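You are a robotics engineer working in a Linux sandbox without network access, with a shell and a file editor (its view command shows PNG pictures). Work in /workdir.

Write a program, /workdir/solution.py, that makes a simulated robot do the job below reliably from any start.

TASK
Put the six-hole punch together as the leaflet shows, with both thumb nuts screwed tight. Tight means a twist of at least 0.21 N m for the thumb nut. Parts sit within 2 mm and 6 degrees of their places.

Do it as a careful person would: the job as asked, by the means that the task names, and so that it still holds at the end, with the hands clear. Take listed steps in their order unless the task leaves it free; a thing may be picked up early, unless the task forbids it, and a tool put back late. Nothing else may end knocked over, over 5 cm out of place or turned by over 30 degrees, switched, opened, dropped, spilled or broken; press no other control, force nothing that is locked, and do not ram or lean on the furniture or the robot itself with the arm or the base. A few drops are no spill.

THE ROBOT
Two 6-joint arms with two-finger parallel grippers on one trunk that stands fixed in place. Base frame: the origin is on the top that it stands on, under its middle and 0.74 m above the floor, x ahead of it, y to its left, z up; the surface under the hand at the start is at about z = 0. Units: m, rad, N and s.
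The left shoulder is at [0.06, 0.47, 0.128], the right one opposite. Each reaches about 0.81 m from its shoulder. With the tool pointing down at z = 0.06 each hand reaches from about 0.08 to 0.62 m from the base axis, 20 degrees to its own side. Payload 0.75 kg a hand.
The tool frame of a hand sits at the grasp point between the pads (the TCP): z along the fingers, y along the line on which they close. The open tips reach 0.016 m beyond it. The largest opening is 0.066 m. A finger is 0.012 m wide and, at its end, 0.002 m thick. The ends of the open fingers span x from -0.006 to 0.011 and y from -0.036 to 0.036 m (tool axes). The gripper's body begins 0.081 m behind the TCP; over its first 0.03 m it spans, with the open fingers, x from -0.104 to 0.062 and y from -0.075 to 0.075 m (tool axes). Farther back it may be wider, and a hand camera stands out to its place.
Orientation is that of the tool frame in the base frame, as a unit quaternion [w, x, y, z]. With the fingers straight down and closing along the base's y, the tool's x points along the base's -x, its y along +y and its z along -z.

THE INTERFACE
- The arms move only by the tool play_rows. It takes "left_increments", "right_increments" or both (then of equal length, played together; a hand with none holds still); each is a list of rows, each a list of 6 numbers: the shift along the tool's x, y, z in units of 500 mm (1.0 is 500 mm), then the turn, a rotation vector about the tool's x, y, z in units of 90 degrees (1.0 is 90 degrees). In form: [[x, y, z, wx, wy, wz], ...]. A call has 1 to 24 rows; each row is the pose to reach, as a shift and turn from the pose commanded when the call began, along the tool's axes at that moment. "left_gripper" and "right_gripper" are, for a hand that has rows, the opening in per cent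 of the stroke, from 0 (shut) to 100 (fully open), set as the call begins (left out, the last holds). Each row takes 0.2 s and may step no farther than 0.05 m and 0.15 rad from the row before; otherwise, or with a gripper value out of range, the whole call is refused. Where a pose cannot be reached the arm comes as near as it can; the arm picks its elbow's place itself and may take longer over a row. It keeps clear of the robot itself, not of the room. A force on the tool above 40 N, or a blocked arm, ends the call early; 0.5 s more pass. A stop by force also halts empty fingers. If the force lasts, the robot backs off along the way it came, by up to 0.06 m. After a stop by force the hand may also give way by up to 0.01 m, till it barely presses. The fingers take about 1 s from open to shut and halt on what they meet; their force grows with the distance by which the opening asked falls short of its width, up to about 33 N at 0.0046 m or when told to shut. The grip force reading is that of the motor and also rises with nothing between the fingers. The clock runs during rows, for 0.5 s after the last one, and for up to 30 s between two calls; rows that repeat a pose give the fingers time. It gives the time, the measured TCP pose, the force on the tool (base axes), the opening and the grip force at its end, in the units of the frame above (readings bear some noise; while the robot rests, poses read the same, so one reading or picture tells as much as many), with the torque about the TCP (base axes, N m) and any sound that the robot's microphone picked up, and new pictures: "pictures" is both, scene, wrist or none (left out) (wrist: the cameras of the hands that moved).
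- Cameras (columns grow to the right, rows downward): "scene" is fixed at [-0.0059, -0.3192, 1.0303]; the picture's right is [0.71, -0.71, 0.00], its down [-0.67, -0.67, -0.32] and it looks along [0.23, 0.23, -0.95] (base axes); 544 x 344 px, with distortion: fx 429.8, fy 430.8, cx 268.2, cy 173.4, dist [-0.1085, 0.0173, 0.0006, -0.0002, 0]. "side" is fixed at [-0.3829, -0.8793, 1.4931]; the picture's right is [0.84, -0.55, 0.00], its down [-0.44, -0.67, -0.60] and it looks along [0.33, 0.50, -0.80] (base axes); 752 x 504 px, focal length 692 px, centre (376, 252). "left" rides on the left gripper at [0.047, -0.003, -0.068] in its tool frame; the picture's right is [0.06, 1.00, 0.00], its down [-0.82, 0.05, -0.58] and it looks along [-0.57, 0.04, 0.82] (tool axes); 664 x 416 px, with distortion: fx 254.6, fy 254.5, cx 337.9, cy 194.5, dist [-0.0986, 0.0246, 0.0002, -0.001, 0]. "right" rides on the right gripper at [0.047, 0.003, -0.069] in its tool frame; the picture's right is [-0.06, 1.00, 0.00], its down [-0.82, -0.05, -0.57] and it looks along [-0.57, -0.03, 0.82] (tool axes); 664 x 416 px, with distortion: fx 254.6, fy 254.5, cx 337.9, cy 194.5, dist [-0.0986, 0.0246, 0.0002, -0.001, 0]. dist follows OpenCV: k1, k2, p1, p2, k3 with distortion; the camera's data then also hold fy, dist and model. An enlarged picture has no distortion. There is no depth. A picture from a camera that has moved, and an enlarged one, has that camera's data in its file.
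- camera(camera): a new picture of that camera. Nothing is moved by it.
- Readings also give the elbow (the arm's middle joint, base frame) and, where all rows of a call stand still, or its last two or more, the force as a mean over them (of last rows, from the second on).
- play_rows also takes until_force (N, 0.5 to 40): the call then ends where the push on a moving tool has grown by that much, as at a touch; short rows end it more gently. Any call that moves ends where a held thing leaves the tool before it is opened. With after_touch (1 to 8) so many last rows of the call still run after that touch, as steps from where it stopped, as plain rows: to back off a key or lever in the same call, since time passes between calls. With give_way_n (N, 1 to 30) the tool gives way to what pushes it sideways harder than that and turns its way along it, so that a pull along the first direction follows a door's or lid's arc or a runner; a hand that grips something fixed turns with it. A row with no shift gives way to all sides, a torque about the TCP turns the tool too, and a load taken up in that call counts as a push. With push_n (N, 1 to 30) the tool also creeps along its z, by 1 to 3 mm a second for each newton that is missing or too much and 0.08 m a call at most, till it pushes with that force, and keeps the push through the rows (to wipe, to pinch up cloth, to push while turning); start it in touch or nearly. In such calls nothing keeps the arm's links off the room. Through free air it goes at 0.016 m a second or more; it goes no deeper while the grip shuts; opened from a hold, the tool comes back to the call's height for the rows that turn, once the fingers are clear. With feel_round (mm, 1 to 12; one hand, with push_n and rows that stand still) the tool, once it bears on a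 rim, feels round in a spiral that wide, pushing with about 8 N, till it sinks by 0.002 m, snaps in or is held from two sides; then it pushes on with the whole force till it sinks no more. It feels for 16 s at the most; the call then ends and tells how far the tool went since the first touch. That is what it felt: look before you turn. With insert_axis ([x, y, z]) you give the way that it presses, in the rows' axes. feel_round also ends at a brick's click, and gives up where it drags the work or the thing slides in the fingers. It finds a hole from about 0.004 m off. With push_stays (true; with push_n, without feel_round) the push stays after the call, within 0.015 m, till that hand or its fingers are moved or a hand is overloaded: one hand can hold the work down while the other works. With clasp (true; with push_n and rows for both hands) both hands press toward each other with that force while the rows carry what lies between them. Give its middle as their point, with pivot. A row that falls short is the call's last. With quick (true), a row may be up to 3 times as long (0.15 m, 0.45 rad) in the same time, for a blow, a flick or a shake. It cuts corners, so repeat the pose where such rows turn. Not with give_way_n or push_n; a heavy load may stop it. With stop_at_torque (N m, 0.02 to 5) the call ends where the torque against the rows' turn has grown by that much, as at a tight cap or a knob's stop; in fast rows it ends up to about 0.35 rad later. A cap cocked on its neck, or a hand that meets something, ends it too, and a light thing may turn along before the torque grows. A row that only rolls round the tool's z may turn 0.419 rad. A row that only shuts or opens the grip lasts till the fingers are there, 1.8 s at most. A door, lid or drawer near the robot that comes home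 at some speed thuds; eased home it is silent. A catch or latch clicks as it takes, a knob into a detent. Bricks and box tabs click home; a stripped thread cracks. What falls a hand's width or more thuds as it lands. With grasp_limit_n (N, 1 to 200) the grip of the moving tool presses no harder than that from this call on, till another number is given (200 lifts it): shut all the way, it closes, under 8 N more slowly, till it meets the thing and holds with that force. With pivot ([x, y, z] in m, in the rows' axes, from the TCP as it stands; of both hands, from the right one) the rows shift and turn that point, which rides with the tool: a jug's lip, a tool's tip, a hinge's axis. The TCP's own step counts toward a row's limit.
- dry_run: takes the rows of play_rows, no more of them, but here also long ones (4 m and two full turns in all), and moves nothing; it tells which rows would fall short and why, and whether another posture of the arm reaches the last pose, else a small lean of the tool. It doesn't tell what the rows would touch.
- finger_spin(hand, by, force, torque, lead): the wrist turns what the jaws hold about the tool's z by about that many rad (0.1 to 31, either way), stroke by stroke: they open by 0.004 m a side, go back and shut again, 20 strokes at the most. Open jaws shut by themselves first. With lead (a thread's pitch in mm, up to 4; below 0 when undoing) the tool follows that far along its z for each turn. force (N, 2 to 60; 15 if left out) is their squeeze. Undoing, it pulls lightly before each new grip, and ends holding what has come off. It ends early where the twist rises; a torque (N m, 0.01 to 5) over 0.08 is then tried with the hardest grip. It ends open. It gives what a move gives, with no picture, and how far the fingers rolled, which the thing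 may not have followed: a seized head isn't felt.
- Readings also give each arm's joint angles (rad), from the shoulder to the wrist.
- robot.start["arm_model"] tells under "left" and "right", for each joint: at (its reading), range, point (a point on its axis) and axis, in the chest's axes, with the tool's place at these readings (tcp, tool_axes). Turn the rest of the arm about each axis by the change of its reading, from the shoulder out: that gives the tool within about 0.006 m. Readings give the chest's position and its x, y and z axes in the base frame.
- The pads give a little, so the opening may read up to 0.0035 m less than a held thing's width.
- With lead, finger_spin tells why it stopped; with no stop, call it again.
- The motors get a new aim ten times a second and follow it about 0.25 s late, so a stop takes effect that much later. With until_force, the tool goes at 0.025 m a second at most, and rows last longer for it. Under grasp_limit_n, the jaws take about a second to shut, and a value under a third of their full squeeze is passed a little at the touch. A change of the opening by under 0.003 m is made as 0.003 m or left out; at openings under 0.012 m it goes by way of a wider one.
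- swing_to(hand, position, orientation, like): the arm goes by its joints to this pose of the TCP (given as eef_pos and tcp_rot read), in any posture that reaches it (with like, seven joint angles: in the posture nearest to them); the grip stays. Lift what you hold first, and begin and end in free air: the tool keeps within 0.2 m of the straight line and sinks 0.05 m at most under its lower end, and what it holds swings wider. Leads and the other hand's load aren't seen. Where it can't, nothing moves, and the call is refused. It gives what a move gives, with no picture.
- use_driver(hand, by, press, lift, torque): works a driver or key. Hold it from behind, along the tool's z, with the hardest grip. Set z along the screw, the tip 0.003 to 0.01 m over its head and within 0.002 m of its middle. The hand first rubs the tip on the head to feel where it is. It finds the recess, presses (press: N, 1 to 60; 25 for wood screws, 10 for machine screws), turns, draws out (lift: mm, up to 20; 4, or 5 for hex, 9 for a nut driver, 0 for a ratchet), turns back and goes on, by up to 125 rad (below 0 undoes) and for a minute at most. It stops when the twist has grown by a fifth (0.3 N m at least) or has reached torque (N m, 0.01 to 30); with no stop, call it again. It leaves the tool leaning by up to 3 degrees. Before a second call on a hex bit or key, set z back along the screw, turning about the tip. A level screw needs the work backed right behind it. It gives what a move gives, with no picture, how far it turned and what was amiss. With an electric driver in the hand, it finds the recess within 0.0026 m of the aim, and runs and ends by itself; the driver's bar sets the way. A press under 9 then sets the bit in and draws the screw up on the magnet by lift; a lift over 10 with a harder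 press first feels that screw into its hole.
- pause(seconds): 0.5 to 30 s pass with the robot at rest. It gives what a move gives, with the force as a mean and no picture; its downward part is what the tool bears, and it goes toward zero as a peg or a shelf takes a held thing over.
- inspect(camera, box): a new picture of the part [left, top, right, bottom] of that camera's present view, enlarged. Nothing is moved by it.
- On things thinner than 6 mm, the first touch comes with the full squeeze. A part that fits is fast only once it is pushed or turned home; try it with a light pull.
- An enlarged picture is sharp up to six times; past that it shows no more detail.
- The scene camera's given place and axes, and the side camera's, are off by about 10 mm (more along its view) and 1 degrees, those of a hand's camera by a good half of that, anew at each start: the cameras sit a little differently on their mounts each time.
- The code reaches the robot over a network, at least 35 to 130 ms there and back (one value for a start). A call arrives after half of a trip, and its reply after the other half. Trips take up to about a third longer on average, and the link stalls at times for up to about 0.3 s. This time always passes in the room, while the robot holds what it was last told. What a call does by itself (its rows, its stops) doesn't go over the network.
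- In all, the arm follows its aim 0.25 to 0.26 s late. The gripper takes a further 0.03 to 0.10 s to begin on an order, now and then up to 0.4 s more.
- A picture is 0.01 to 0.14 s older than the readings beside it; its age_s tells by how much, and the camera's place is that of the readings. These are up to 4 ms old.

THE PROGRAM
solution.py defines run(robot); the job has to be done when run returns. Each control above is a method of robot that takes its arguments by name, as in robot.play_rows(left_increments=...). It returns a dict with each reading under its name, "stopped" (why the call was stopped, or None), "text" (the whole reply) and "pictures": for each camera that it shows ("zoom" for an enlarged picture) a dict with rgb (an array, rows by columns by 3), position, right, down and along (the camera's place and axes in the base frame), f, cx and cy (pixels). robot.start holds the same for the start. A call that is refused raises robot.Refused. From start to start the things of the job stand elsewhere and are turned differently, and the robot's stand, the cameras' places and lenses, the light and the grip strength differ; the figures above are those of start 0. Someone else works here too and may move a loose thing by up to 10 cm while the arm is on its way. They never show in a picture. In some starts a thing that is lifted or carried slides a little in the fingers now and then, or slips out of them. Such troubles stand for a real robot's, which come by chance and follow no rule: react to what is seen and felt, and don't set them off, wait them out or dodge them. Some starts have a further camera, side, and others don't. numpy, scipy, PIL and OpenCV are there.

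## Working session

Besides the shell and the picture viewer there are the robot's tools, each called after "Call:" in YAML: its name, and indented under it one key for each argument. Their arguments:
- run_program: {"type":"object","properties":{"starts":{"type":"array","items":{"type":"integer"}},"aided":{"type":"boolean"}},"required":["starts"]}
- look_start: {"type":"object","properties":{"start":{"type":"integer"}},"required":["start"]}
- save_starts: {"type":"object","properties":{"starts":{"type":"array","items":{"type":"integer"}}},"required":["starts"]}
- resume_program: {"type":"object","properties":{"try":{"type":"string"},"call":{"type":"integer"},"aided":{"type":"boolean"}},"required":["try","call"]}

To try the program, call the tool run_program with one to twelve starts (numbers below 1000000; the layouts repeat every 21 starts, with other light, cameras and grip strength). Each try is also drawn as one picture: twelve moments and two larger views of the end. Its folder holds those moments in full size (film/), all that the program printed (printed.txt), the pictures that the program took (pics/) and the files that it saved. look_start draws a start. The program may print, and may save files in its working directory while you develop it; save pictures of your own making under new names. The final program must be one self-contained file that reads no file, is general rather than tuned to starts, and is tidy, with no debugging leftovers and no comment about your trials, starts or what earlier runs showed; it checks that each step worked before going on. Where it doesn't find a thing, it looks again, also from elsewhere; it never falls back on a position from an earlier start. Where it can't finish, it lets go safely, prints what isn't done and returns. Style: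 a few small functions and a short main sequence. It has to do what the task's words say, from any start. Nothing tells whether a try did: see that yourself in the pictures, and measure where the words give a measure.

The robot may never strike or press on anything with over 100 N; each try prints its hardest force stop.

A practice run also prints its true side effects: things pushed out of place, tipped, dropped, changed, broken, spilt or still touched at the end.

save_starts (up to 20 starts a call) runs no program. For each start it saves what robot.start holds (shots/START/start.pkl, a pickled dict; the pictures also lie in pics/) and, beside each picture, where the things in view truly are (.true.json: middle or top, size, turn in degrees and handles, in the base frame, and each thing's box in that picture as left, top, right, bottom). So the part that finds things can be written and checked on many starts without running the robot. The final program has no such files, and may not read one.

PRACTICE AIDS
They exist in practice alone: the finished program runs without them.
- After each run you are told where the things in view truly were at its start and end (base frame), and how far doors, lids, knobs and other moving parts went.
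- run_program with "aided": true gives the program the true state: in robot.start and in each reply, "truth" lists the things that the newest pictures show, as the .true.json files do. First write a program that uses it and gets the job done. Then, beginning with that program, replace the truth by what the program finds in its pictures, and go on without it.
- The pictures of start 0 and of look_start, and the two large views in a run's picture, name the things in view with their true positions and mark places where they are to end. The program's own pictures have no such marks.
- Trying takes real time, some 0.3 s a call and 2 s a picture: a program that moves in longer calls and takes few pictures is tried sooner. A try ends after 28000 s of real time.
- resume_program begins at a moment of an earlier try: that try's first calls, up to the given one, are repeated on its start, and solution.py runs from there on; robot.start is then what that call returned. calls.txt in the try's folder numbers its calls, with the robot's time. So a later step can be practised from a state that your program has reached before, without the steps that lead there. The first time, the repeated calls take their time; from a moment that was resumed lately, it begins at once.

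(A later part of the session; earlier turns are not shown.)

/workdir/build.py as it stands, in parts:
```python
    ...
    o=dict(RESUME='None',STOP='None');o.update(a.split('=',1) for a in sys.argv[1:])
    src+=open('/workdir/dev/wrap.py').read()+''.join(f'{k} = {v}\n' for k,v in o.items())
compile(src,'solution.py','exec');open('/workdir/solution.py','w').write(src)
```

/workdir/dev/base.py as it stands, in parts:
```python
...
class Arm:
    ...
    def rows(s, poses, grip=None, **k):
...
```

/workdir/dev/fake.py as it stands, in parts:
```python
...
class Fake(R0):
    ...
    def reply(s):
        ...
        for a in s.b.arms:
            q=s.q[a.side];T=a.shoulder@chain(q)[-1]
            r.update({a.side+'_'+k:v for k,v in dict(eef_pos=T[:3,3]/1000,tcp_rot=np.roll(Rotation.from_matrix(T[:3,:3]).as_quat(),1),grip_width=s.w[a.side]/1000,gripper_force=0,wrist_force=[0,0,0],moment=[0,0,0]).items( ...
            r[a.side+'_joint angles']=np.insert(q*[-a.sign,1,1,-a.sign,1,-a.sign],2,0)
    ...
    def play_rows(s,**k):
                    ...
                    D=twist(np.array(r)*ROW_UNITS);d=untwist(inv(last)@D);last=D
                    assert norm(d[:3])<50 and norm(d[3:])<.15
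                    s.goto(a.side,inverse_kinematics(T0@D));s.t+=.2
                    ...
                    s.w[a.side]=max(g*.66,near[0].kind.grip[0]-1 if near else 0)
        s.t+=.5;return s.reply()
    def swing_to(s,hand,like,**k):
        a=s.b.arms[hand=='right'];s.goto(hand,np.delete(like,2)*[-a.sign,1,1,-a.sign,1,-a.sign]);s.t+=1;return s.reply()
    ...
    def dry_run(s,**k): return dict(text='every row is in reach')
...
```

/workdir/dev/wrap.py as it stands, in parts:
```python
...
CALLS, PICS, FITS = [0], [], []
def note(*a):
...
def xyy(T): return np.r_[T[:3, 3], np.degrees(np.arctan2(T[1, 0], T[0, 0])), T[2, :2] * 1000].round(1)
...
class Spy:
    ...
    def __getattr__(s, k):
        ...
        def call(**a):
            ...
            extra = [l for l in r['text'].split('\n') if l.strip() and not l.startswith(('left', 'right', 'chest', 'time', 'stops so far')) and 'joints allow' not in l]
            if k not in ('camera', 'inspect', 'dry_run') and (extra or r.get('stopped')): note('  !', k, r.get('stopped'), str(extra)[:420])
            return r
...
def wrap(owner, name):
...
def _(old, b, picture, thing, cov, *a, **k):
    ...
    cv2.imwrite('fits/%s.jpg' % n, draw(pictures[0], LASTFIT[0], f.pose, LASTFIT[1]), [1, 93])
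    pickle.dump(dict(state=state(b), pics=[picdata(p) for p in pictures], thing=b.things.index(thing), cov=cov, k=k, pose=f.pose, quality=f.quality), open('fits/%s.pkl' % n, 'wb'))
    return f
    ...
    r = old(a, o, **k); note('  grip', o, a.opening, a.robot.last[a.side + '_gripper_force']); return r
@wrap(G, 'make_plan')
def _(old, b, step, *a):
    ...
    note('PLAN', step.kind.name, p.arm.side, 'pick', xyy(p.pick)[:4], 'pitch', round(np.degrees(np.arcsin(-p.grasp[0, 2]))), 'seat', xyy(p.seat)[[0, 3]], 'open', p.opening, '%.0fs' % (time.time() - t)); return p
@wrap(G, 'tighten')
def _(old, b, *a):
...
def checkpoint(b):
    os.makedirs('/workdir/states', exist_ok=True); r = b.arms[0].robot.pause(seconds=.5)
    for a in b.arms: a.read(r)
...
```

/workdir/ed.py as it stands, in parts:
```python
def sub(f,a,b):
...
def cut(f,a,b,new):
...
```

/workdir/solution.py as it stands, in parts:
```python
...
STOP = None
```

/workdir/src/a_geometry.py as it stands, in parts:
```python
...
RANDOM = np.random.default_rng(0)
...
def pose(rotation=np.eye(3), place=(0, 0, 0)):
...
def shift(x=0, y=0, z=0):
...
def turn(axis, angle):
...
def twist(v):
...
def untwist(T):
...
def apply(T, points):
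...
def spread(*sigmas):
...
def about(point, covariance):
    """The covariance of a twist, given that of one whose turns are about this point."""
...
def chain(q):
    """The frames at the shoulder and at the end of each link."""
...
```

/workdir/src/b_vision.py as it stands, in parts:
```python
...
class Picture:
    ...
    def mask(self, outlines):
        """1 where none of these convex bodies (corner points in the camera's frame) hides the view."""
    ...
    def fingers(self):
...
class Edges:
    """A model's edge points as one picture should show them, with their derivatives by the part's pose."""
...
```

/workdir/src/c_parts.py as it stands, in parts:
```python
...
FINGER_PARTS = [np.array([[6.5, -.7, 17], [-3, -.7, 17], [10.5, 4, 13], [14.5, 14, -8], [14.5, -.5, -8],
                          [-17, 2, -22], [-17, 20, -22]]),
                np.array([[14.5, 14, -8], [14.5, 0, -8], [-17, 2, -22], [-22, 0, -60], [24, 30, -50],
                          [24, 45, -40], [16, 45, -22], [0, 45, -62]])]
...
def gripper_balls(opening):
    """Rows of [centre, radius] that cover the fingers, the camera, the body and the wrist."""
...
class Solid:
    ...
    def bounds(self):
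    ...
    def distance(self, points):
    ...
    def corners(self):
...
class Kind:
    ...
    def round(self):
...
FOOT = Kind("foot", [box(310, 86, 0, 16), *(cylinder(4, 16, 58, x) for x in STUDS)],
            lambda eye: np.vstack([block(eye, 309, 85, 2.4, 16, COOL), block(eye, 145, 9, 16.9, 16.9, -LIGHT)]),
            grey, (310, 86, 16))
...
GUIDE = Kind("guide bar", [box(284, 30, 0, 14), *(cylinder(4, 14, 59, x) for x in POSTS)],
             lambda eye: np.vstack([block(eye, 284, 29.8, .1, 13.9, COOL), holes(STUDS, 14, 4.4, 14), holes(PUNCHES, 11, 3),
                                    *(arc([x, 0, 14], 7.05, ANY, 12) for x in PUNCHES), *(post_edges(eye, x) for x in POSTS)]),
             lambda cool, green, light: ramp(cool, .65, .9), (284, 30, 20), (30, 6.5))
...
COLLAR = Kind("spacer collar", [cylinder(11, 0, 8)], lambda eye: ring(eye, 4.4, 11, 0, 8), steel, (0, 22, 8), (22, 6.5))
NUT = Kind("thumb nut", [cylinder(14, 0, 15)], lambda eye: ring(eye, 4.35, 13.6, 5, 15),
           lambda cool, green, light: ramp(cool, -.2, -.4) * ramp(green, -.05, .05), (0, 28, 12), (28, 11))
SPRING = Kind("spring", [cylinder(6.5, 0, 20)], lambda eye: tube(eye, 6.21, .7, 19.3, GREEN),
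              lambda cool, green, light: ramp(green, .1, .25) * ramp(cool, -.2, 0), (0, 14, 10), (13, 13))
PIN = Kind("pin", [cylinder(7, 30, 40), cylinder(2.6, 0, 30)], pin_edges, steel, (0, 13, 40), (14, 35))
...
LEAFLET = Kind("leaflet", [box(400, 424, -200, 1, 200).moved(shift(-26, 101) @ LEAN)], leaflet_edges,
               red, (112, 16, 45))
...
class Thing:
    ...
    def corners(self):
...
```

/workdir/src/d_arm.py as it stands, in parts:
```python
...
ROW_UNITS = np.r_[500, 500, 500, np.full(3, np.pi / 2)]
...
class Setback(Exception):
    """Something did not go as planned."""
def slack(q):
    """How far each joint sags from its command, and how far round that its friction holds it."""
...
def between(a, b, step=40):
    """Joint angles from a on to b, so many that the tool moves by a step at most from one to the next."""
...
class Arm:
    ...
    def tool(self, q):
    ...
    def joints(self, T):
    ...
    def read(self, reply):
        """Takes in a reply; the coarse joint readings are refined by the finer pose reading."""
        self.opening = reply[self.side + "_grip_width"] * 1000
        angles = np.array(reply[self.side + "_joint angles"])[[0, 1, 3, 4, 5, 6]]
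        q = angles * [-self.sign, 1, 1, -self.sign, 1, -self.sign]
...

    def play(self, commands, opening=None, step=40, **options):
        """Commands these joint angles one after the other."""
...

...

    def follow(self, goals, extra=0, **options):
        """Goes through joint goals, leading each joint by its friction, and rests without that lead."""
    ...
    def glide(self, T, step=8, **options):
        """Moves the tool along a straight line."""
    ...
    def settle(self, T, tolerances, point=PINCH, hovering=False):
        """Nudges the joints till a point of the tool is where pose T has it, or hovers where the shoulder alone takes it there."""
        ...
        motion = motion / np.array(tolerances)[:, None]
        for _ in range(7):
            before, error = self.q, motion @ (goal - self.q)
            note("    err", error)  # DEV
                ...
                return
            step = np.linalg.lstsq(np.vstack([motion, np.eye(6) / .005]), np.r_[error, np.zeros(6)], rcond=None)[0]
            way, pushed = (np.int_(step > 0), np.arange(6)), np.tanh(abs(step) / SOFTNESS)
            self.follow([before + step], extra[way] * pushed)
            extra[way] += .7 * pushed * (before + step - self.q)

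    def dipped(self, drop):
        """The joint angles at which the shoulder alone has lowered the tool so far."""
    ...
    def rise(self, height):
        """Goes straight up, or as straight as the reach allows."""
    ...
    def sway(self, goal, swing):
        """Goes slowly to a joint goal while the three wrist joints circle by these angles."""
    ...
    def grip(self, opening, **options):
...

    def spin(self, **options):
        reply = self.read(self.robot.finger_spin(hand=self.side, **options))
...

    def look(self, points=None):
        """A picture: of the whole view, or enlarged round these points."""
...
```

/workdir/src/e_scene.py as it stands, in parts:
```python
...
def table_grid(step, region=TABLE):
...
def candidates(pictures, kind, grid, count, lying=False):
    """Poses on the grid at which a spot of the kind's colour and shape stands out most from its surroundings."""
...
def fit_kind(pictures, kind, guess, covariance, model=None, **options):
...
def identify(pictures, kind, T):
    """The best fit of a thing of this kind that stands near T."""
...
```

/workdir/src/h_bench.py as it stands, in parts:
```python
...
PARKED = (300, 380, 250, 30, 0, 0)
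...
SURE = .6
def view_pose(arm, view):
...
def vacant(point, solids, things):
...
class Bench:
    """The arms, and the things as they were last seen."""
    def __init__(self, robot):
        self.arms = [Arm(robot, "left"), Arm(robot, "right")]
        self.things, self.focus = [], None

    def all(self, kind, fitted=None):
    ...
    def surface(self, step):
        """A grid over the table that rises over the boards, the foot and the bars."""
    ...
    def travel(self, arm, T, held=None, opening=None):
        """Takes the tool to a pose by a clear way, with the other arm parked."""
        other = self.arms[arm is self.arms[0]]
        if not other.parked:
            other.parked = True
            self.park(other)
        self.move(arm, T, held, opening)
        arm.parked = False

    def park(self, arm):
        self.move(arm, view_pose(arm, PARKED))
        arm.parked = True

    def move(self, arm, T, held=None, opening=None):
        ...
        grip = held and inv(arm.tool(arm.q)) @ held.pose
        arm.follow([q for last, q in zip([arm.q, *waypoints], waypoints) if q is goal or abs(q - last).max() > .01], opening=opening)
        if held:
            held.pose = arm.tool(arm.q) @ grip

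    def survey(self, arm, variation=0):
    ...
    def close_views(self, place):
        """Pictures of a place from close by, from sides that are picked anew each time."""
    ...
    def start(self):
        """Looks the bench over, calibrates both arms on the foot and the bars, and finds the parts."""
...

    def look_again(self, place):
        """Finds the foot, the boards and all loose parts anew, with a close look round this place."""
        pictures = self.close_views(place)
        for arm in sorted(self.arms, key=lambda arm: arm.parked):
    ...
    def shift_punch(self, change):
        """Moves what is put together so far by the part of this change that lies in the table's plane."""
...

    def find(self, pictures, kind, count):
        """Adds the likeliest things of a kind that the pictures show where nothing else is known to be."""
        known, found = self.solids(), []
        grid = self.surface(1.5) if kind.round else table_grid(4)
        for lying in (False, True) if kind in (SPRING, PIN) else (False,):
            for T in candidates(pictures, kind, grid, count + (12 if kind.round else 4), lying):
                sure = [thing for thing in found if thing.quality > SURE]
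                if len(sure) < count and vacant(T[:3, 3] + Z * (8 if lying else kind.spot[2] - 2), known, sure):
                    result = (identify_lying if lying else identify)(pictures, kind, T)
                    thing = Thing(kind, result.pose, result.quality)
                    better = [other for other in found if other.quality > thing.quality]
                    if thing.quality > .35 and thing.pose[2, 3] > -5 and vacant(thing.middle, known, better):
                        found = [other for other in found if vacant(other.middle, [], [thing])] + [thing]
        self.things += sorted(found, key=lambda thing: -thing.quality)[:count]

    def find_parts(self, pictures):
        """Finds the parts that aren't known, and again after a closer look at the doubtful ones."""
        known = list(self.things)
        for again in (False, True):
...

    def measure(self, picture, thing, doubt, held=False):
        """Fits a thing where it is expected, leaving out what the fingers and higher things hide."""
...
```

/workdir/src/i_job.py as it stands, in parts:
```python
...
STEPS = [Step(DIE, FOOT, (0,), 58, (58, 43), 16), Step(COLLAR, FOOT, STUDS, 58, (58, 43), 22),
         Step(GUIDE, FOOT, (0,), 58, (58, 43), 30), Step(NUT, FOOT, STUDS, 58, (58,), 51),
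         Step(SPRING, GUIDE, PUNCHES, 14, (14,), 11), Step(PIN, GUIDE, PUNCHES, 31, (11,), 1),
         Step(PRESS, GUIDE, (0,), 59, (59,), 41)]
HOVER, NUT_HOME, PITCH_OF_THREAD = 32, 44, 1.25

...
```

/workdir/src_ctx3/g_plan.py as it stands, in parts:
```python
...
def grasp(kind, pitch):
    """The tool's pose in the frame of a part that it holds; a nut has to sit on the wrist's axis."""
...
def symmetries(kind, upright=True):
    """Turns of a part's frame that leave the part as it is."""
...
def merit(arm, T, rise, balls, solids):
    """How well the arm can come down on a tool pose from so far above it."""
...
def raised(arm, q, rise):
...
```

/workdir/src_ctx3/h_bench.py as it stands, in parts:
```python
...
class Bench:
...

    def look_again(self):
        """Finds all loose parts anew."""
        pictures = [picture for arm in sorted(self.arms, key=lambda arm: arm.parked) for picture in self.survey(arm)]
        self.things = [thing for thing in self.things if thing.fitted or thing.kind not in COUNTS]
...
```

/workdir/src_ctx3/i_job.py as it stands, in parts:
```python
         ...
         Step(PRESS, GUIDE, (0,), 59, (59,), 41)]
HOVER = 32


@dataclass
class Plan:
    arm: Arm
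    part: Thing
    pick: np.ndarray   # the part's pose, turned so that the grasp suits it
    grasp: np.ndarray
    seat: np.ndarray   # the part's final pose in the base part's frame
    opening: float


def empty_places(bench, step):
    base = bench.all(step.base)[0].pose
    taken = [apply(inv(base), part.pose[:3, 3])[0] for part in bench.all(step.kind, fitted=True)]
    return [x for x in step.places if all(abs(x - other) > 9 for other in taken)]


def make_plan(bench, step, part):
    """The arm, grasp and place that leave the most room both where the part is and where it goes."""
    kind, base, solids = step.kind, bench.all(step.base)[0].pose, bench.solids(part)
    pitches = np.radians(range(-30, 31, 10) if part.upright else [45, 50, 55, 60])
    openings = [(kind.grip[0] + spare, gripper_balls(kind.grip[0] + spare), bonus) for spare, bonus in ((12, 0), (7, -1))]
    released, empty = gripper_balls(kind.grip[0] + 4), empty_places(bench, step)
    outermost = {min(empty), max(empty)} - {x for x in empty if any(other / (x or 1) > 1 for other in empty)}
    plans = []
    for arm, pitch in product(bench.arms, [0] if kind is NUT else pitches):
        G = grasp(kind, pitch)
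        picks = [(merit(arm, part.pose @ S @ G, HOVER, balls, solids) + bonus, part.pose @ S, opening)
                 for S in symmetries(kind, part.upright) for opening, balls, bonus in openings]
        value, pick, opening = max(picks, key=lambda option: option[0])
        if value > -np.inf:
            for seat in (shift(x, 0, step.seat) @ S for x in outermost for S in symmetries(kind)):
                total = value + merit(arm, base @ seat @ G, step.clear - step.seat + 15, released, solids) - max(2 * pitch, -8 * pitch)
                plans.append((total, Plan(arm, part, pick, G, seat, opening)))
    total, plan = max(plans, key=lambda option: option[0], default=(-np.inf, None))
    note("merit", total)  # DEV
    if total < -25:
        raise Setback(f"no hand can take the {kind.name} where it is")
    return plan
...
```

```bash
cd /workdir; cat > /tmp/e1.py <<'EOF'
import sys; sys.path.insert(0,'/workdir')
from ed import *
cut('src/d_arm.py','    def play(self','    def follow','''    def rows(self, path):
        origin = inv(chain(self.command)[-1])
        return {self.side + "_increments": [(untwist(origin @ chain(q)[-1]) / ROW_UNITS).tolist() for q in path]}

    def reaches(self, goals):
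        """Whether the robot agrees to go through these joint angles; it keeps a distance from its own body."""
        path = [a + (b - a) * k / 4 for a, b in zip([self.command, *goals], goals) for k in (1, 2, 3, 4)]
        try:
            return "short" not in self.robot.dry_run(**self.rows(path))["text"]
        except self.robot.Refused:
            return True

    def play(self, commands, opening=None, step=40, **options):
        """Commands these joint angles one after the other; tells whether a twist that was waited for ended it."""
        path = [q for a, b in zip([self.command, *commands], commands) for q in between(a, b, step)]
        if opening is not None:
            options[self.side + "_gripper"] = float(np.clip(opening / .66, 0, 100))
        for piece in (path[k:k + 24] for k in range(0, len(path), 24)):
            stopped = self.read(self.robot.play_rows(**self.rows(piece), **options))["stopped"]
            self.command = piece[-1]
            if stopped:
                self.swing(self.q - slack(self.q)[0])
                if "stop_at_torque" in options and "force" not in stopped:
                    return True
                raise Setback(f"the {self.side} arm was {stopped}")
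        return False

    def swing(self, command):
        """Gives the command outright, where rows give it only as a change."""
        T = self.shoulder @ chain(command)[-1]
        like = np.insert(command * [-self.sign, 1, 1, -self.sign, 1, -self.sign], 2, 0)
        self.command = command
        try:
            self.read(self.robot.swing_to(hand=self.side, position=(T[:3, 3] / 1000).tolist(), like=like.tolist(),
                                          orientation=np.roll(Rotation.from_matrix(T[:3, :3]).as_quat(), 1).tolist()))
        except self.robot.Refused:
            self.command = self.q - slack(self.q)[0]

    def catch_up(self):
        """Repeats the command outright if the joints are farther from it than their friction explains."""
        sag, friction = slack(self.q)
        if np.any(abs(self.q - self.command - sag) > friction + .008):
            self.swing(self.command)

''')
sub('src/d_arm.py','''        self.opening = reply[self.side + "_grip_width"] * 1000
''','''        self.opening, self.moment = reply[self.side + "_grip_width"] * 1000, reply[self.side + "_moment"][2]
''')
sub('src/d_arm.py','''            extra[way] += .7 * pushed * (before + step - self.q)
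''','''            extra[way] = np.clip(extra[way] + .7 * pushed * (before + step - self.q), -.015, .015)
''')
sub('src/d_arm.py','''                return
            step = np''','''                return
            if attempt > 1 and abs(error[:3] * tolerances[:3]).max() > 3:
                raise Setback(f"the {self.side} hand is blocked")
            step = np''')
sub('src/d_arm.py','for _ in range(7):\n            before','for attempt in range(7):\n            before')
cut('src/d_arm.py','    def spin','    def look','')
sub('src/h_bench.py','''        other = self.arms[arm is self.arms[0]]
        if not other.parked:
            other.parked = True
            self.park(other)
        self.move(arm, T, held, opening)
        arm.parked = False

    def park(self, arm):
        self.move(arm, view_pose(arm, PARKED))
        arm.parked = True
''','''        self.park(self.other(arm))
        arm.parked = False
        self.move(arm, T, held, opening)

    def other(self, arm):
        return self.arms[arm is self.arms[0]]

    def park(self, arm):
        if not arm.parked:
            self.move(arm, view_pose(arm, PARKED))
        arm.parked = True
''')
sub('src/h_bench.py','''        other = self.arms[arm is self.arms[0]]
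        hand''','''        other = self.other(arm)
        hand''')
sub('src/h_bench.py','''opening=opening)
        if held:
''','''opening=opening)
        arm.catch_up()
        if held:
''')
sub('src/h_bench.py','self.things, self.focus = [], None','self.things, self.focus, self.hints = [], 0 * Z, []')
sub('src/h_bench.py','''    def look_again(self, place):
        """Finds the foot, the boards and all loose parts anew, with a close look round this place."""
        pictures = self.close_views(place)''','''    def look_again(self):
        """Finds the foot, the boards and all loose parts anew, with a close look at where the last trouble was."""
        pictures = self.close_views(self.focus * [1, 1, 0] + 20 * Z)''')
cut('src/h_bench.py','    def find(self','    def find_parts','''    def find(self, pictures, kind, count):
        """Adds the likeliest things of a kind that the pictures show where nothing else is known to be."""
        known = self.solids()
        hinted = [identify(pictures, kind, hint.pose) for hint in self.hints if hint.kind is kind]
        found = [Thing(kind, f.pose, f.quality) for f in sorted(hinted, key=lambda f: f.quality)[-1:] if f.quality > SURE]
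        grid = self.surface(1.5) if kind.round else table_grid(4)
        for lying in (False, True) if kind in (SPRING, PIN) else (False,):
            for T in candidates(pictures, kind, grid, count + (12 if kind.round else 4), lying):
                sure = [thing for thing in found if thing.quality > SURE]
                if len(sure) < count and vacant(T[:3, 3] + Z * (8 if lying else kind.spot[2] - 2), known, sure):
                    result = (identify_lying if lying else identify)(pictures, kind, T)
                    thing = Thing(kind, result.pose, result.quality)
                    better = [other for other in found if other.quality > thing.quality]
                    if thing.quality > .35 and thing.pose[2, 3] > -5 and vacant(thing.middle, known, better):
                        found = [other for other in found if vacant(other.middle, [], [thing])] + [thing]
        self.things += sorted(found, key=lambda thing: -thing.quality)[:count]

''')
cut('src/h_bench.py','    def measure',None,'''    def in_front(self, picture, thing):
        """The outlines of the fingers and of the things that stand higher than this one."""
        camera, level = picture.camera(), thing.solids()[0].bounds[1][2] - 3
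        return picture.fingers() + [
            apply(inv(camera), solid.corners()) for other in self.things if other is not thing and other.kind is not LEAFLET
            for solid in other.solids() if solid.bounds[1][2] > level and solid.bounds[0][2] < camera[2, 3]]

    def measure(self, picture, thing, doubt, held=None):
        """Fits a thing where it is expected; held is its pose in the tool's frame, if it is in the fingers."""
        def bare_edges(eye):
            edges = thing.kind.edges(eye)
            return edges[abs(apply(held, edges[:, :3])[:, 1]) < picture.opening / 2 + (-.3 if thing.kind.round else 9)]

        outlines = self.in_front(picture, thing)[0 if held is None else 2 * len(FINGER_PARTS):]
        return fit_kind([picture], thing.kind, thing.pose, doubt, None if held is None else bare_edges, hidden_by=lambda _: outlines)


''')
cut('src/i_job.py','HOVER, NUT_HOME',None,'''HOVER = 32
NUT_HOME, STROKE, TWIST = 44, .95 * np.eye(6)[5], .33


@dataclass
class Plan:
    arm: Arm
    pick: np.ndarray    # the part's pose, turned so that the grasp suits it
    grasp: np.ndarray
    opening: float
    target: np.ndarray  # the pose that the part is to have


def empty_places(bench, step):
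    base = bench.all(step.base)[0].pose
    taken = [apply(inv(base), part.pose[:3, 3])[0] for part in bench.all(step.kind, fitted=True)]
    return [x for x in step.places if all(abs(x - other) > 9 for other in taken)]


def next_seats(bench, step):
    """The outermost empty places; the inner ones stay free for a leaning hand."""
    empty = empty_places(bench, step)
    return [bench.all(step.base)[0].pose @ shift(x, 0, step.seat) for x in empty
            if all(other * x <= x * x for other in empty)]


def free_spots(bench, part):
    """Roomy places on the table, well within the nearer arm's reach."""
    grid = table_grid(15, np.array([[30, -380], [400, 380]])).reshape(-1, 3)
    room = np.min([solid.distance(grid + 10 * Z) for solid in bench.solids(part)], axis=0)
    worth = np.minimum(room, 60) - abs(norm(grid - [60, 470 * np.sign(part.middle[1]), 0], axis=1) - 330) / 8
    return [shift(*spot) for spot in RANDOM.permutation(grid[np.argsort(-worth)[:20]])[:4]]


def make_plan(bench, part, targets, chance, worst):
    """The arm, grasp and target that leave the most room, here and there; with chance, one of the good ones."""
    kind, solids, released = part.kind, bench.solids(part), gripper_balls(part.kind.grip[0] + 4)
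    openings = [(kind.grip[0] + spare, gripper_balls(kind.grip[0] + spare), bonus) for spare, bonus in ((12, 0), (7, -1))]
    plans = []
    for arm, pitch in product(bench.arms, np.radians(range(-30, 31, 10) if part.upright else [45, 50, 55, 60])):
        G, cost = grasp(kind, pitch), max(2 * pitch, -8 * pitch)
        picks = [(merit(arm, part.pose @ S @ G, HOVER, balls, solids) + bonus + RANDOM.uniform(0, chance), part.pose @ S, opening)
                 for S in symmetries(kind, part.upright) for opening, balls, bonus in openings]
        picks = [pick for pick in sorted(picks, key=lambda option: -option[0])[:12:3] if pick[0] > worst - 10]
        places = [(merit(arm, T @ S @ G, 45, released, solids) + RANDOM.uniform(0, chance), T @ S)
                  for T in targets for S in symmetries(kind) if picks]
        for (here, pick, opening), (there, target) in product(picks, sorted(places, key=lambda option: -option[0])[:4:3]):
            plans.append((here + there - cost, Plan(arm, pick, G, opening, target)))
    for total, plan in sorted((option for option in plans if option[0] > worst), key=lambda option: -option[0]):
        arm = plan.arm
        bench.park(bench.other(arm))
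        ends = [arm.joints(T @ plan.grasp) for T in (plan.pick, plan.target)]
        note("merit", total)  # DEV
        if arm.reaches([q for end in ends for q in (raised(arm, end, 130), end, raised(arm, end, 130))][:5]):
            return plan
    return None


def picture_of(arm, part):
    return arm.look(part.corners() if part.kind in (COLLAR, SPRING, PIN) else None)


def see_base(bench, base, picture):
    """The pose of the foot or the guide bar as this picture has it."""
    found = bench.measure(picture, base, spread(2, 2, 1, .003, .003, .01))
    if found.quality < .4:
        raise Setback(f"the {base.kind.name} is not where it was")
    bench.shift_punch(found.pose @ inv(base.pose))
    return found.pose


class Carry:
    """One part in one hand, from where it is found to where it is let go."""

    def __init__(self, bench, part, plan):
        self.bench, self.part, self.plan = bench, part, plan
        self.arm, self.kind, self.held = plan.arm, part.kind, inv(plan.grasp)

    def holding(self):
        return -5.5 < self.arm.opening - self.kind.grip[0] < 1.8

    def check_grip(self):
        if not self.holding():
            raise Setback(f"the {self.kind.name} is not in the fingers")
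        self.part.pose = self.arm.tool(self.arm.q) @ self.held

    def fetch(self, lift=HOVER):
        """Looks at the part from close by, grips it and lifts it."""
        arm, part, plan, kind = self.arm, self.part, self.plan, self.kind
        part.pose = plan.pick
        self.bench.travel(arm, shift(z=HOVER) @ part.pose @ plan.grasp, opening=plan.opening)
        if not kind.round:
            doubt = spread(3, 3, 1.5, .002, .01, .01)
        elif part.upright:
            doubt = spread(3, 3, 1, .002, .002, .001)
        else:
            doubt = about(Z * kind.grip[1], spread(1, 3, 3, .15, .02, .001))
        found = self.bench.measure(picture_of(arm, part), part, doubt)
        if found.quality < .45:
            raise Setback(f"the {kind.name} is not where it was")
        part.pose = plan.pick = found.pose
        T = part.pose @ plan.grasp
        arm.glide(shift(z=14) @ T, 12)
        arm.glide(T)
        arm.settle(T, (.8, .8, 1, .015, .015, .015))
        arm.grip(0)
        self.held = inv(arm.tool(arm.q)) @ part.pose
        self.held[1, 3] -= apply(self.held, Z * kind.grip[1])[1]
        self.check_grip()
        arm.rise(lift)
        self.check_grip()

    def see_part(self, picture):
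        """Measures how the part sits in the fingers, and searches more widely if it seems to have slid."""
        self.check_grip()
        pinch, yaw = Z * self.kind.grip[1], .0003 if self.kind.round else .01
        near = about(pinch, spread(1.5, .3, 1.5, .005, .03, yaw) / (6 if self.kind is SPRING else 1))
        found = self.bench.measure(picture, self.part, near, self.held)
        if found.quality < SURE:
            wider = self.bench.measure(picture, self.part, about(pinch, spread(3, .3, 4, .005, .1, yaw)), self.held)
            found = wider if wider.quality > found.quality + .12 else found
        if found.quality < .3:
            raise Setback(f"the {self.kind.name} has slid in the fingers")
        self.part.pose, self.held = found.pose, inv(self.arm.tool(self.arm.q)) @ found.pose

    def set_down(self, place):
        """Stands the part on the bench in this pose."""
        arm = self.arm
        self.bench.travel(arm, shift(z=HOVER) @ place @ inv(self.held), held=self.part)
        self.see_part(picture_of(arm, self.part))
        T = place @ inv(self.held)
        arm.glide(shift(z=9) @ T)
        arm.settle(T, (.6, .6, 1, .02, .02, .02), self.held[:3, 3], hovering=True)
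        arm.glide(shift(z=-.5) @ T, 3)
        self.check_grip()
        self.let_go()

    def let_go(self):
        self.arm.grip(self.kind.grip[0] + 5)
        self.arm.rise(HOVER)

    def give_up(self):
        """Puts a part that is still held back where it came from, and draws the hand clear."""
        try:
            if self.holding():
                self.arm.rise(max(0, 50 - self.part.pose[2, 3]) + 25)
                self.check_grip()
                self.set_down(self.plan.pick)
        finally:
            self.bench.focus = self.arm.tool(self.arm.q)[:3, 3]
            self.let_go()


class Fitting(Carry):
    """Takes a part to its seat in the punch."""

    def __init__(self, bench, part, plan, step):
        super().__init__(bench, part, plan)
        self.step, self.base = step, bench.all(step.base)[0]
        self.frame = self.base.pose
        self.seat = inv(self.frame) @ plan.target

    def tool_at(self, height, aside=(0, 0)):
        return self.frame @ shift(*aside, height - self.step.seat) @ self.seat @ inv(self.held)

    def viewpoint(self):
        """A tool pose near the seat from which the base part shows best; the hand would hide the narrow guide bar."""
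        if self.base.kind is FOOT:
            return self.tool_at(self.step.clear + 14)
        arm, picture, balls, solids = self.arm, copy(self.arm.lens), gripper_balls(self.arm.opening), self.bench.solids(self.part)

        def doubt(T):
            if merit(arm, T, 0, balls, solids) < -2:
                return np.inf
            picture.q, picture.opening, self.part.pose = arm.joints(T), arm.opening, T @ self.held
            slope = Edges(picture, GUIDE.edges, self.frame, picture.mask(self.bench.in_front(picture, self.base))).slope
            return np.trace(about(-self.seat[:3, 3], inv(slope.T @ slope + inv(spread(2, 2, 1, .003, .003, .01))))[:2, :2])

        height = max(self.step.clear, 31) + 12
        T = min((self.tool_at(height, aside) for aside in product((0, -30, 30), (-36, 36))), key=doubt)
        self.check_grip()
        return T

    def aim(self):
        """Measures the part and its seat in one place, hovers over the seat and dips by the shoulder alone."""
        arm, rim = self.arm, self.step.rims[0]
        self.bench.travel(arm, self.viewpoint(), held=self.part)
        self.check_grip()
        whole = arm.look()
        self.see_part(picture_of(arm, self.part) if self.kind in (COLLAR, SPRING, PIN) else whole)
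        self.frame = see_base(self.bench, self.base, whole)
        if self.base.kind is GUIDE:
            self.bench.travel(arm, self.tool_at(max(self.step.clear, 31) + 8), held=self.part)
        arm.glide(self.tool_at(rim + 4))
        tolerances = (.35, .35, 1, .02, .02, .05) if self.kind.round else (.4, .4, 1, .008, .008, .0025)
        arm.settle(self.tool_at(rim - 1), tolerances, self.held[:3, 3], hovering=True)
        above = (inv(self.frame) @ arm.tool(arm.q) @ self.held)[2, 3] - rim
        arm.follow([arm.dipped(above + 4)], step=3)

    def height(self):
        """That of the part's underside, at the higher end of a bar."""
        self.check_grip()
        if not self.kind.round:
            self.see_part(self.arm.look())
        T = inv(self.frame) @ self.part.pose
        note("  at", xyy(inv(self.seat) @ T) + [0, 0, self.step.seat, 0, 0, 0], self.arm.robot.last[self.arm.side + "_wrist_force"])  # DEV
        return T[2, 3] + abs(T[2, 0]) * (self.kind.spot[0] / 2 - 15) * (not self.kind.round)

    def work_past(self, rim):
        """Sways the part down on a rim, wider each time, till it has passed."""
        for swing in (.014, .02, .028, None):
            if self.height() < rim - 1.8:
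                return True
            if swing:
                self.arm.glide(self.tool_at(rim + 1), 4)
                self.arm.sway(self.arm.joints(self.tool_at(rim - 4)), swing * np.array([1, 1, .7 * (not self.kind.round)]))
        return False

    def lower(self):
        arm, step = self.arm, self.step
        for rim in step.rims:
            if rim < step.rims[0]:
                arm.glide(self.tool_at(rim - 3.5), 4)
            if not self.work_past(rim):
                return False
        if step.seat < step.rims[-1] - 4:
            arm.glide(self.tool_at(step.seat - .5), 4)
        return self.work_past(step.seat + 4)

    def insert(self):
        self.bench.hints = [Thing(self.kind, self.plan.target @ shift(z=z - self.step.seat)) for z in (self.step.seat, *self.step.rims)]
        for _ in range(3):
            self.aim()
            if self.lower():
                return
            self.arm.glide(self.tool_at(self.step.clear + 8), 5)
            self.check_grip()
        raise Setback(f"the {self.kind.name} does not go in")

    def release(self):
        """Lets go and checks that the part sits in its place."""
        part = self.part
        self.let_go()
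        part.pose = self.frame @ self.seat
        found = self.bench.measure(picture_of(self.arm, part), part, spread(1, 1, 2, .02, .02, .005))
        gap = untwist(inv(part.pose) @ found.pose)
        if found.quality < .45 or gap[2] > 3.5 or norm(gap[:2]) > 2.5:
            raise Setback(f"the {self.kind.name} has not stayed in its place")
        part.pose, part.fitted, self.bench.hints = self.base.pose @ self.seat, True, []


def fit_part(bench, step, chance):
    """Fits one more part of a step's kind, or stands it up if it lies so that it can't be fitted at once."""
    loose = bench.all(step.kind, fitted=False)
    if not loose:
        raise Setback(f"no {step.kind.name} is to be seen")
    punch = [solid for thing in bench.things if thing.fitted for solid in thing.solids()]
    part = min(loose, key=lambda p: (min(s.distance(p.middle) for s in punch) > 20, p.quality < .5, p.upright))
    bench.focus = part.middle
    direct = (part.upright or part.kind is PIN) and make_plan(bench, part, next_seats(bench, step), chance, -20 if part.upright else -6)
    plan = direct or not part.upright and make_plan(bench, part, free_spots(bench, part), chance, -20)
    if not plan:
        raise Setback(f"no hand can take the {part.kind.name} where it is")
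    carry = Fitting(bench, part, plan, step) if direct else Carry(bench, part, plan)
    try:
        carry.fetch(max(HOVER, step.clear + 8 - step.seat))
        if direct:
            carry.insert()
            carry.release()
        else:
            carry.set_down(plan.target)
    except Setback:
        carry.give_up()
        raise


def run_down(arm, strokes):
    """Turns a nut stroke by stroke with a light grip; tells whether it has come to a stop."""
    first, last = arm.command - STROKE, arm.command + STROKE
    for _ in range(strokes):
        arm.play([arm.command, arm.command, first], NUT.grip[0] + 6, 125)
        stopped = arm.play([first, first, last], 0, 80, grasp_limit_n=12, stop_at_torque=.1)
        note("  stroke", stopped, arm.q[5] - first[5], arm.opening, arm.moment, arm.tool(arm.q)[:3, 3])  # DEV
        if stopped:
            break
    arm.play([arm.command, arm.command, (first + last) / 2], NUT.grip[0] + 6, 125, grasp_limit_n=200)
    return stopped


def twist_home(arm):
    """Turns a nut on in small steps with the hardest grip; tells whether it bears the full twist."""
    middle = arm.command
    arm.play([middle - STROKE / 2], step=125)
    arm.grip(0)
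    idle = arm.moment
    while abs(arm.moment - idle) < TWIST and arm.command[5] < middle[5] + STROKE[5]:
        arm.play([arm.command + STROKE / 20] * 3)
        note("  twist %.3f %.3f" % (arm.command[5] - middle[5], arm.q[5] - arm.command[5]), arm.moment - idle, arm.opening)  # DEV
    tight = abs(arm.moment - idle) >= TWIST
    arm.play([arm.command - STROKE / 20])
    arm.play([arm.command, arm.command, middle], NUT.grip[0] + 6, 125)
    return tight


def tighten(bench, nut):
    """Screws a nut that sits on its stud down, with the hand upright and the fingers clear of the guide bar's post."""
    foot, G, balls, solids = bench.things[0], grasp(NUT, 0), gripper_balls(36), bench.solids(nut)
    seats = [shift(*apply(inv(foot.pose), nut.pose[:3, 3])) @ S for S in symmetries(FOOT)]
    arm, seat = max(product(bench.arms, seats), key=lambda option: min(
        merit(option[0], foot.pose @ option[1] @ turn(Z, yaw) @ G, HOVER, balls, solids) for yaw in (-1, 0, 1)))
    bench.focus = nut.middle
    bench.travel(arm, shift(z=15) @ foot.pose @ seat @ G, opening=NUT.grip[0] + 8)
    try:
        for _ in range(10):
            picture = arm.look()
            frame = see_base(bench, foot, picture)
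            found = bench.measure(picture, Thing(NUT, frame @ seat), spread(.6, .6, 2, .005, .005, .001))
            note("nut", xyy(inv(frame) @ found.pose))  # DEV
            if found.quality < .4:
                raise Setback("a thumb nut is not on its stud")
            seat[2, 3] = (inv(frame) @ found.pose)[2, 3]
            nut.pose, T = foot.pose @ seat, frame @ seat @ shift(z=-.5) @ G
            arm.glide(T)
            arm.settle(T, (.4, .4, 1, .01, .01, .05), 0 * Z)
            stopped = run_down(arm, 6)
            nut.tight = stopped and seat[2, 3] < NUT_HOME + 4 and twist_home(arm)
            if nut.tight:
                return
        raise Setback("a thumb nut does not come tight")
    finally:
        arm.grip(NUT.grip[0] + 8, grasp_limit_n=200)
        arm.rise(HOVER)


def undone(bench):
    return [step for step in STEPS if empty_places(bench, step)]


def run(robot):
    bench, setbacks = Bench(robot), 0
    bench.start()
    while undone(bench) and setbacks < 3:
        try:
            slack_nuts = [nut for nut in bench.all(NUT, fitted=True) if not nut.tight]
            if slack_nuts:
                tighten(bench, slack_nuts[0])
            else:
                fit_part(bench, undone(bench)[0], min(setbacks, 2))
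        except Setback as setback:
            note("SETBACK", setback)  # DEV
            setbacks += 1
            bench.look_again()
    for arm in bench.arms:
        bench.park(arm)
''')
sub('src/i_job.py','''            found = bench.measure(picture, Thing(NUT, frame @ seat), spread''','''            nut.pose = frame @ seat
            found = bench.measure(picture, nut, spread''')
cut('dev/wrap.py',"@wrap(G, 'make_plan')","@wrap(G, 'tighten')",'''@wrap(G, 'fit_part')
def _(old, b, step, *a):
    checkpoint(b)
    if STOP and STOP(b, step): raise SystemExit
    return old(b, step, *a)
@wrap(G, 'make_plan')
def _(old, b, part, *a):
    t = time.time(); c = CALLS[0]; p = old(b, part, *a)
    if p: note('PLAN', part.kind.name, p.arm.side, 'pick', xyy(p.pick)[:4], 'pitch', round(np.degrees(np.arcsin(-p.grasp[0, 2]))), 'to', xyy(p.target)[:4].round(), 'open', p.opening, '%.0fs' % (time.time() - t), CALLS[0] - c)
    else: note('PLAN', part.kind.name, None)
    return p
''')
sub('dev/wrap.py',"if k not in ('camera', 'inspect', 'dry_run') and (extra or r.get('stopped'))","if k == 'dry_run' and 'short' in r['text']: note('  dry', r['text'][:200])\n            if k not in ('camera', 'inspect', 'dry_run') and (extra or r.get('stopped'))")
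sub('dev/wrap.py',"cov=cov, k=k, pose","cov=cov, k=k, held=a[0] if a else None, pose")
sub('dev/fake.py',"moment=[0,0,0])","moment=[0,0,s.t*.1])")
sub('dev/fake.py',"        s.t+=.5;return s.reply()\n    def swing","""        s.t+=.5
        if 'stop_at_torque' in k:
            for n in s.b.all(NUT,True):
                n.n=getattr(n,'n',0)+1;n.low=n.n>8
                if not n.tight and n.n>14: return s.reply()|dict(stopped='twist')
        return s.reply()
    def swing""")
sub('dev/fake.py',"norm(d[3:])<.15","norm(d[3:])<(.419 if norm(d[:5])<1e-6 else .15)")
EOF
python3 /tmp/e1.py; python3 build.py; export OMP_NUM_THREADS=1; V=1 python3 dev/fake.py 009_start16 | grep -v merit; python3 dev/fake.py 009_start3 010_start{1,7}; tail -3 v/fake_009_start3/log.txt
```

```text
  File "<string>", line 580, in play
  File "<string>", line 1492, in call
  File "/workdir/dev/fake.py", line 24, in play_rows
    assert norm(d[:3])<50 and norm(d[3:])<(.419 if norm(d[:5])<1e-6 else .15)
           ^^^^^^^^^^^^^^^^^^^^^^^^^^^^^^^^^^^^^^^^^^^^^^^^^^^^^^^^^^^^^^^^^^
AssertionError

time 278 calls 158 cpu 5
   1 PLAN die plate right pick [278.5 -68.5  12.3  90.9] pitch 0 to [184. -44.  16.  88.] open 37 0s 1
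  23 PLAN spacer collar left pick [327.8  89.7   0.4 -60. ] pitch 0 to [189.  81.  22. -77.] open 34 1s 2
  48 PLAN spacer collar right pick [  81.9 -265.9    1.1   90. ] pitch 0 to [ 178. -170.   22.   73.] open 34 1s 2
  72 PLAN guide bar right pick [ 327.2 -153.8   11.6   91.4] pitch 0 to [184. -44.  30.  88.] open 42 0s 1
  94 PLAN thumb nut left pick [272.7 361.5  -1.  -30. ] pitch 0 to [189.  81.  51. -77.] open 40 1s 2

  File "<string>", line 580, in play
  File "<string>", line 1492, in call
  File "/workdir/dev/fake.py", line 24, in play_rows
    assert norm(d[:3])<50 and norm(d[3:])<(.419 if norm(d[:5])<1e-6 else .15)
           ^^^^^^^^^^^^^^^^^^^^^^^^^^^^^^^^^^^^^^^^^^^^^^^^^^^^^^^^^^^^^^^^^^
AssertionError

time 289 calls 162 cpu 5
-1.1 3.01 2.89 -2.49 5.81

  File "<string>", line 580, in play
  File "<string>", line 1492, in call
  File "/workdir/dev/fake.py", line 24, in play_rows
    assert norm(d[:3])<50 and norm(d[3:])<(.419 if norm(d[:5])<1e-6 else .15)
           ^^^^^^^^^^^^^^^^^^^^^^^^^^^^^^^^^^^^^^^^^^^^^^^^^^^^^^^^^^^^^^^^^^
AssertionError

time 299 calls 164 cpu 4
-0.87 2.03 1.13 -2.78 4.62

  File "<string>", line 580, in play
  File "<string>", line 1492, in call
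  File "/workdir/dev/fake.py", line 24, in play_rows
    assert norm(d[:3])<50 and norm(d[3:])<(.419 if norm(d[:5])<1e-6 else .15)
           ^^^^^^^^^^^^^^^^^^^^^^^^^^^^^^^^^^^^^^^^^^^^^^^^^^^^^^^^^^^^^^^^^^
AssertionError

time 299 calls 164 cpu 4
-0.71 0.6 2.17 -2.83 4.2
AssertionError

 164 END
```

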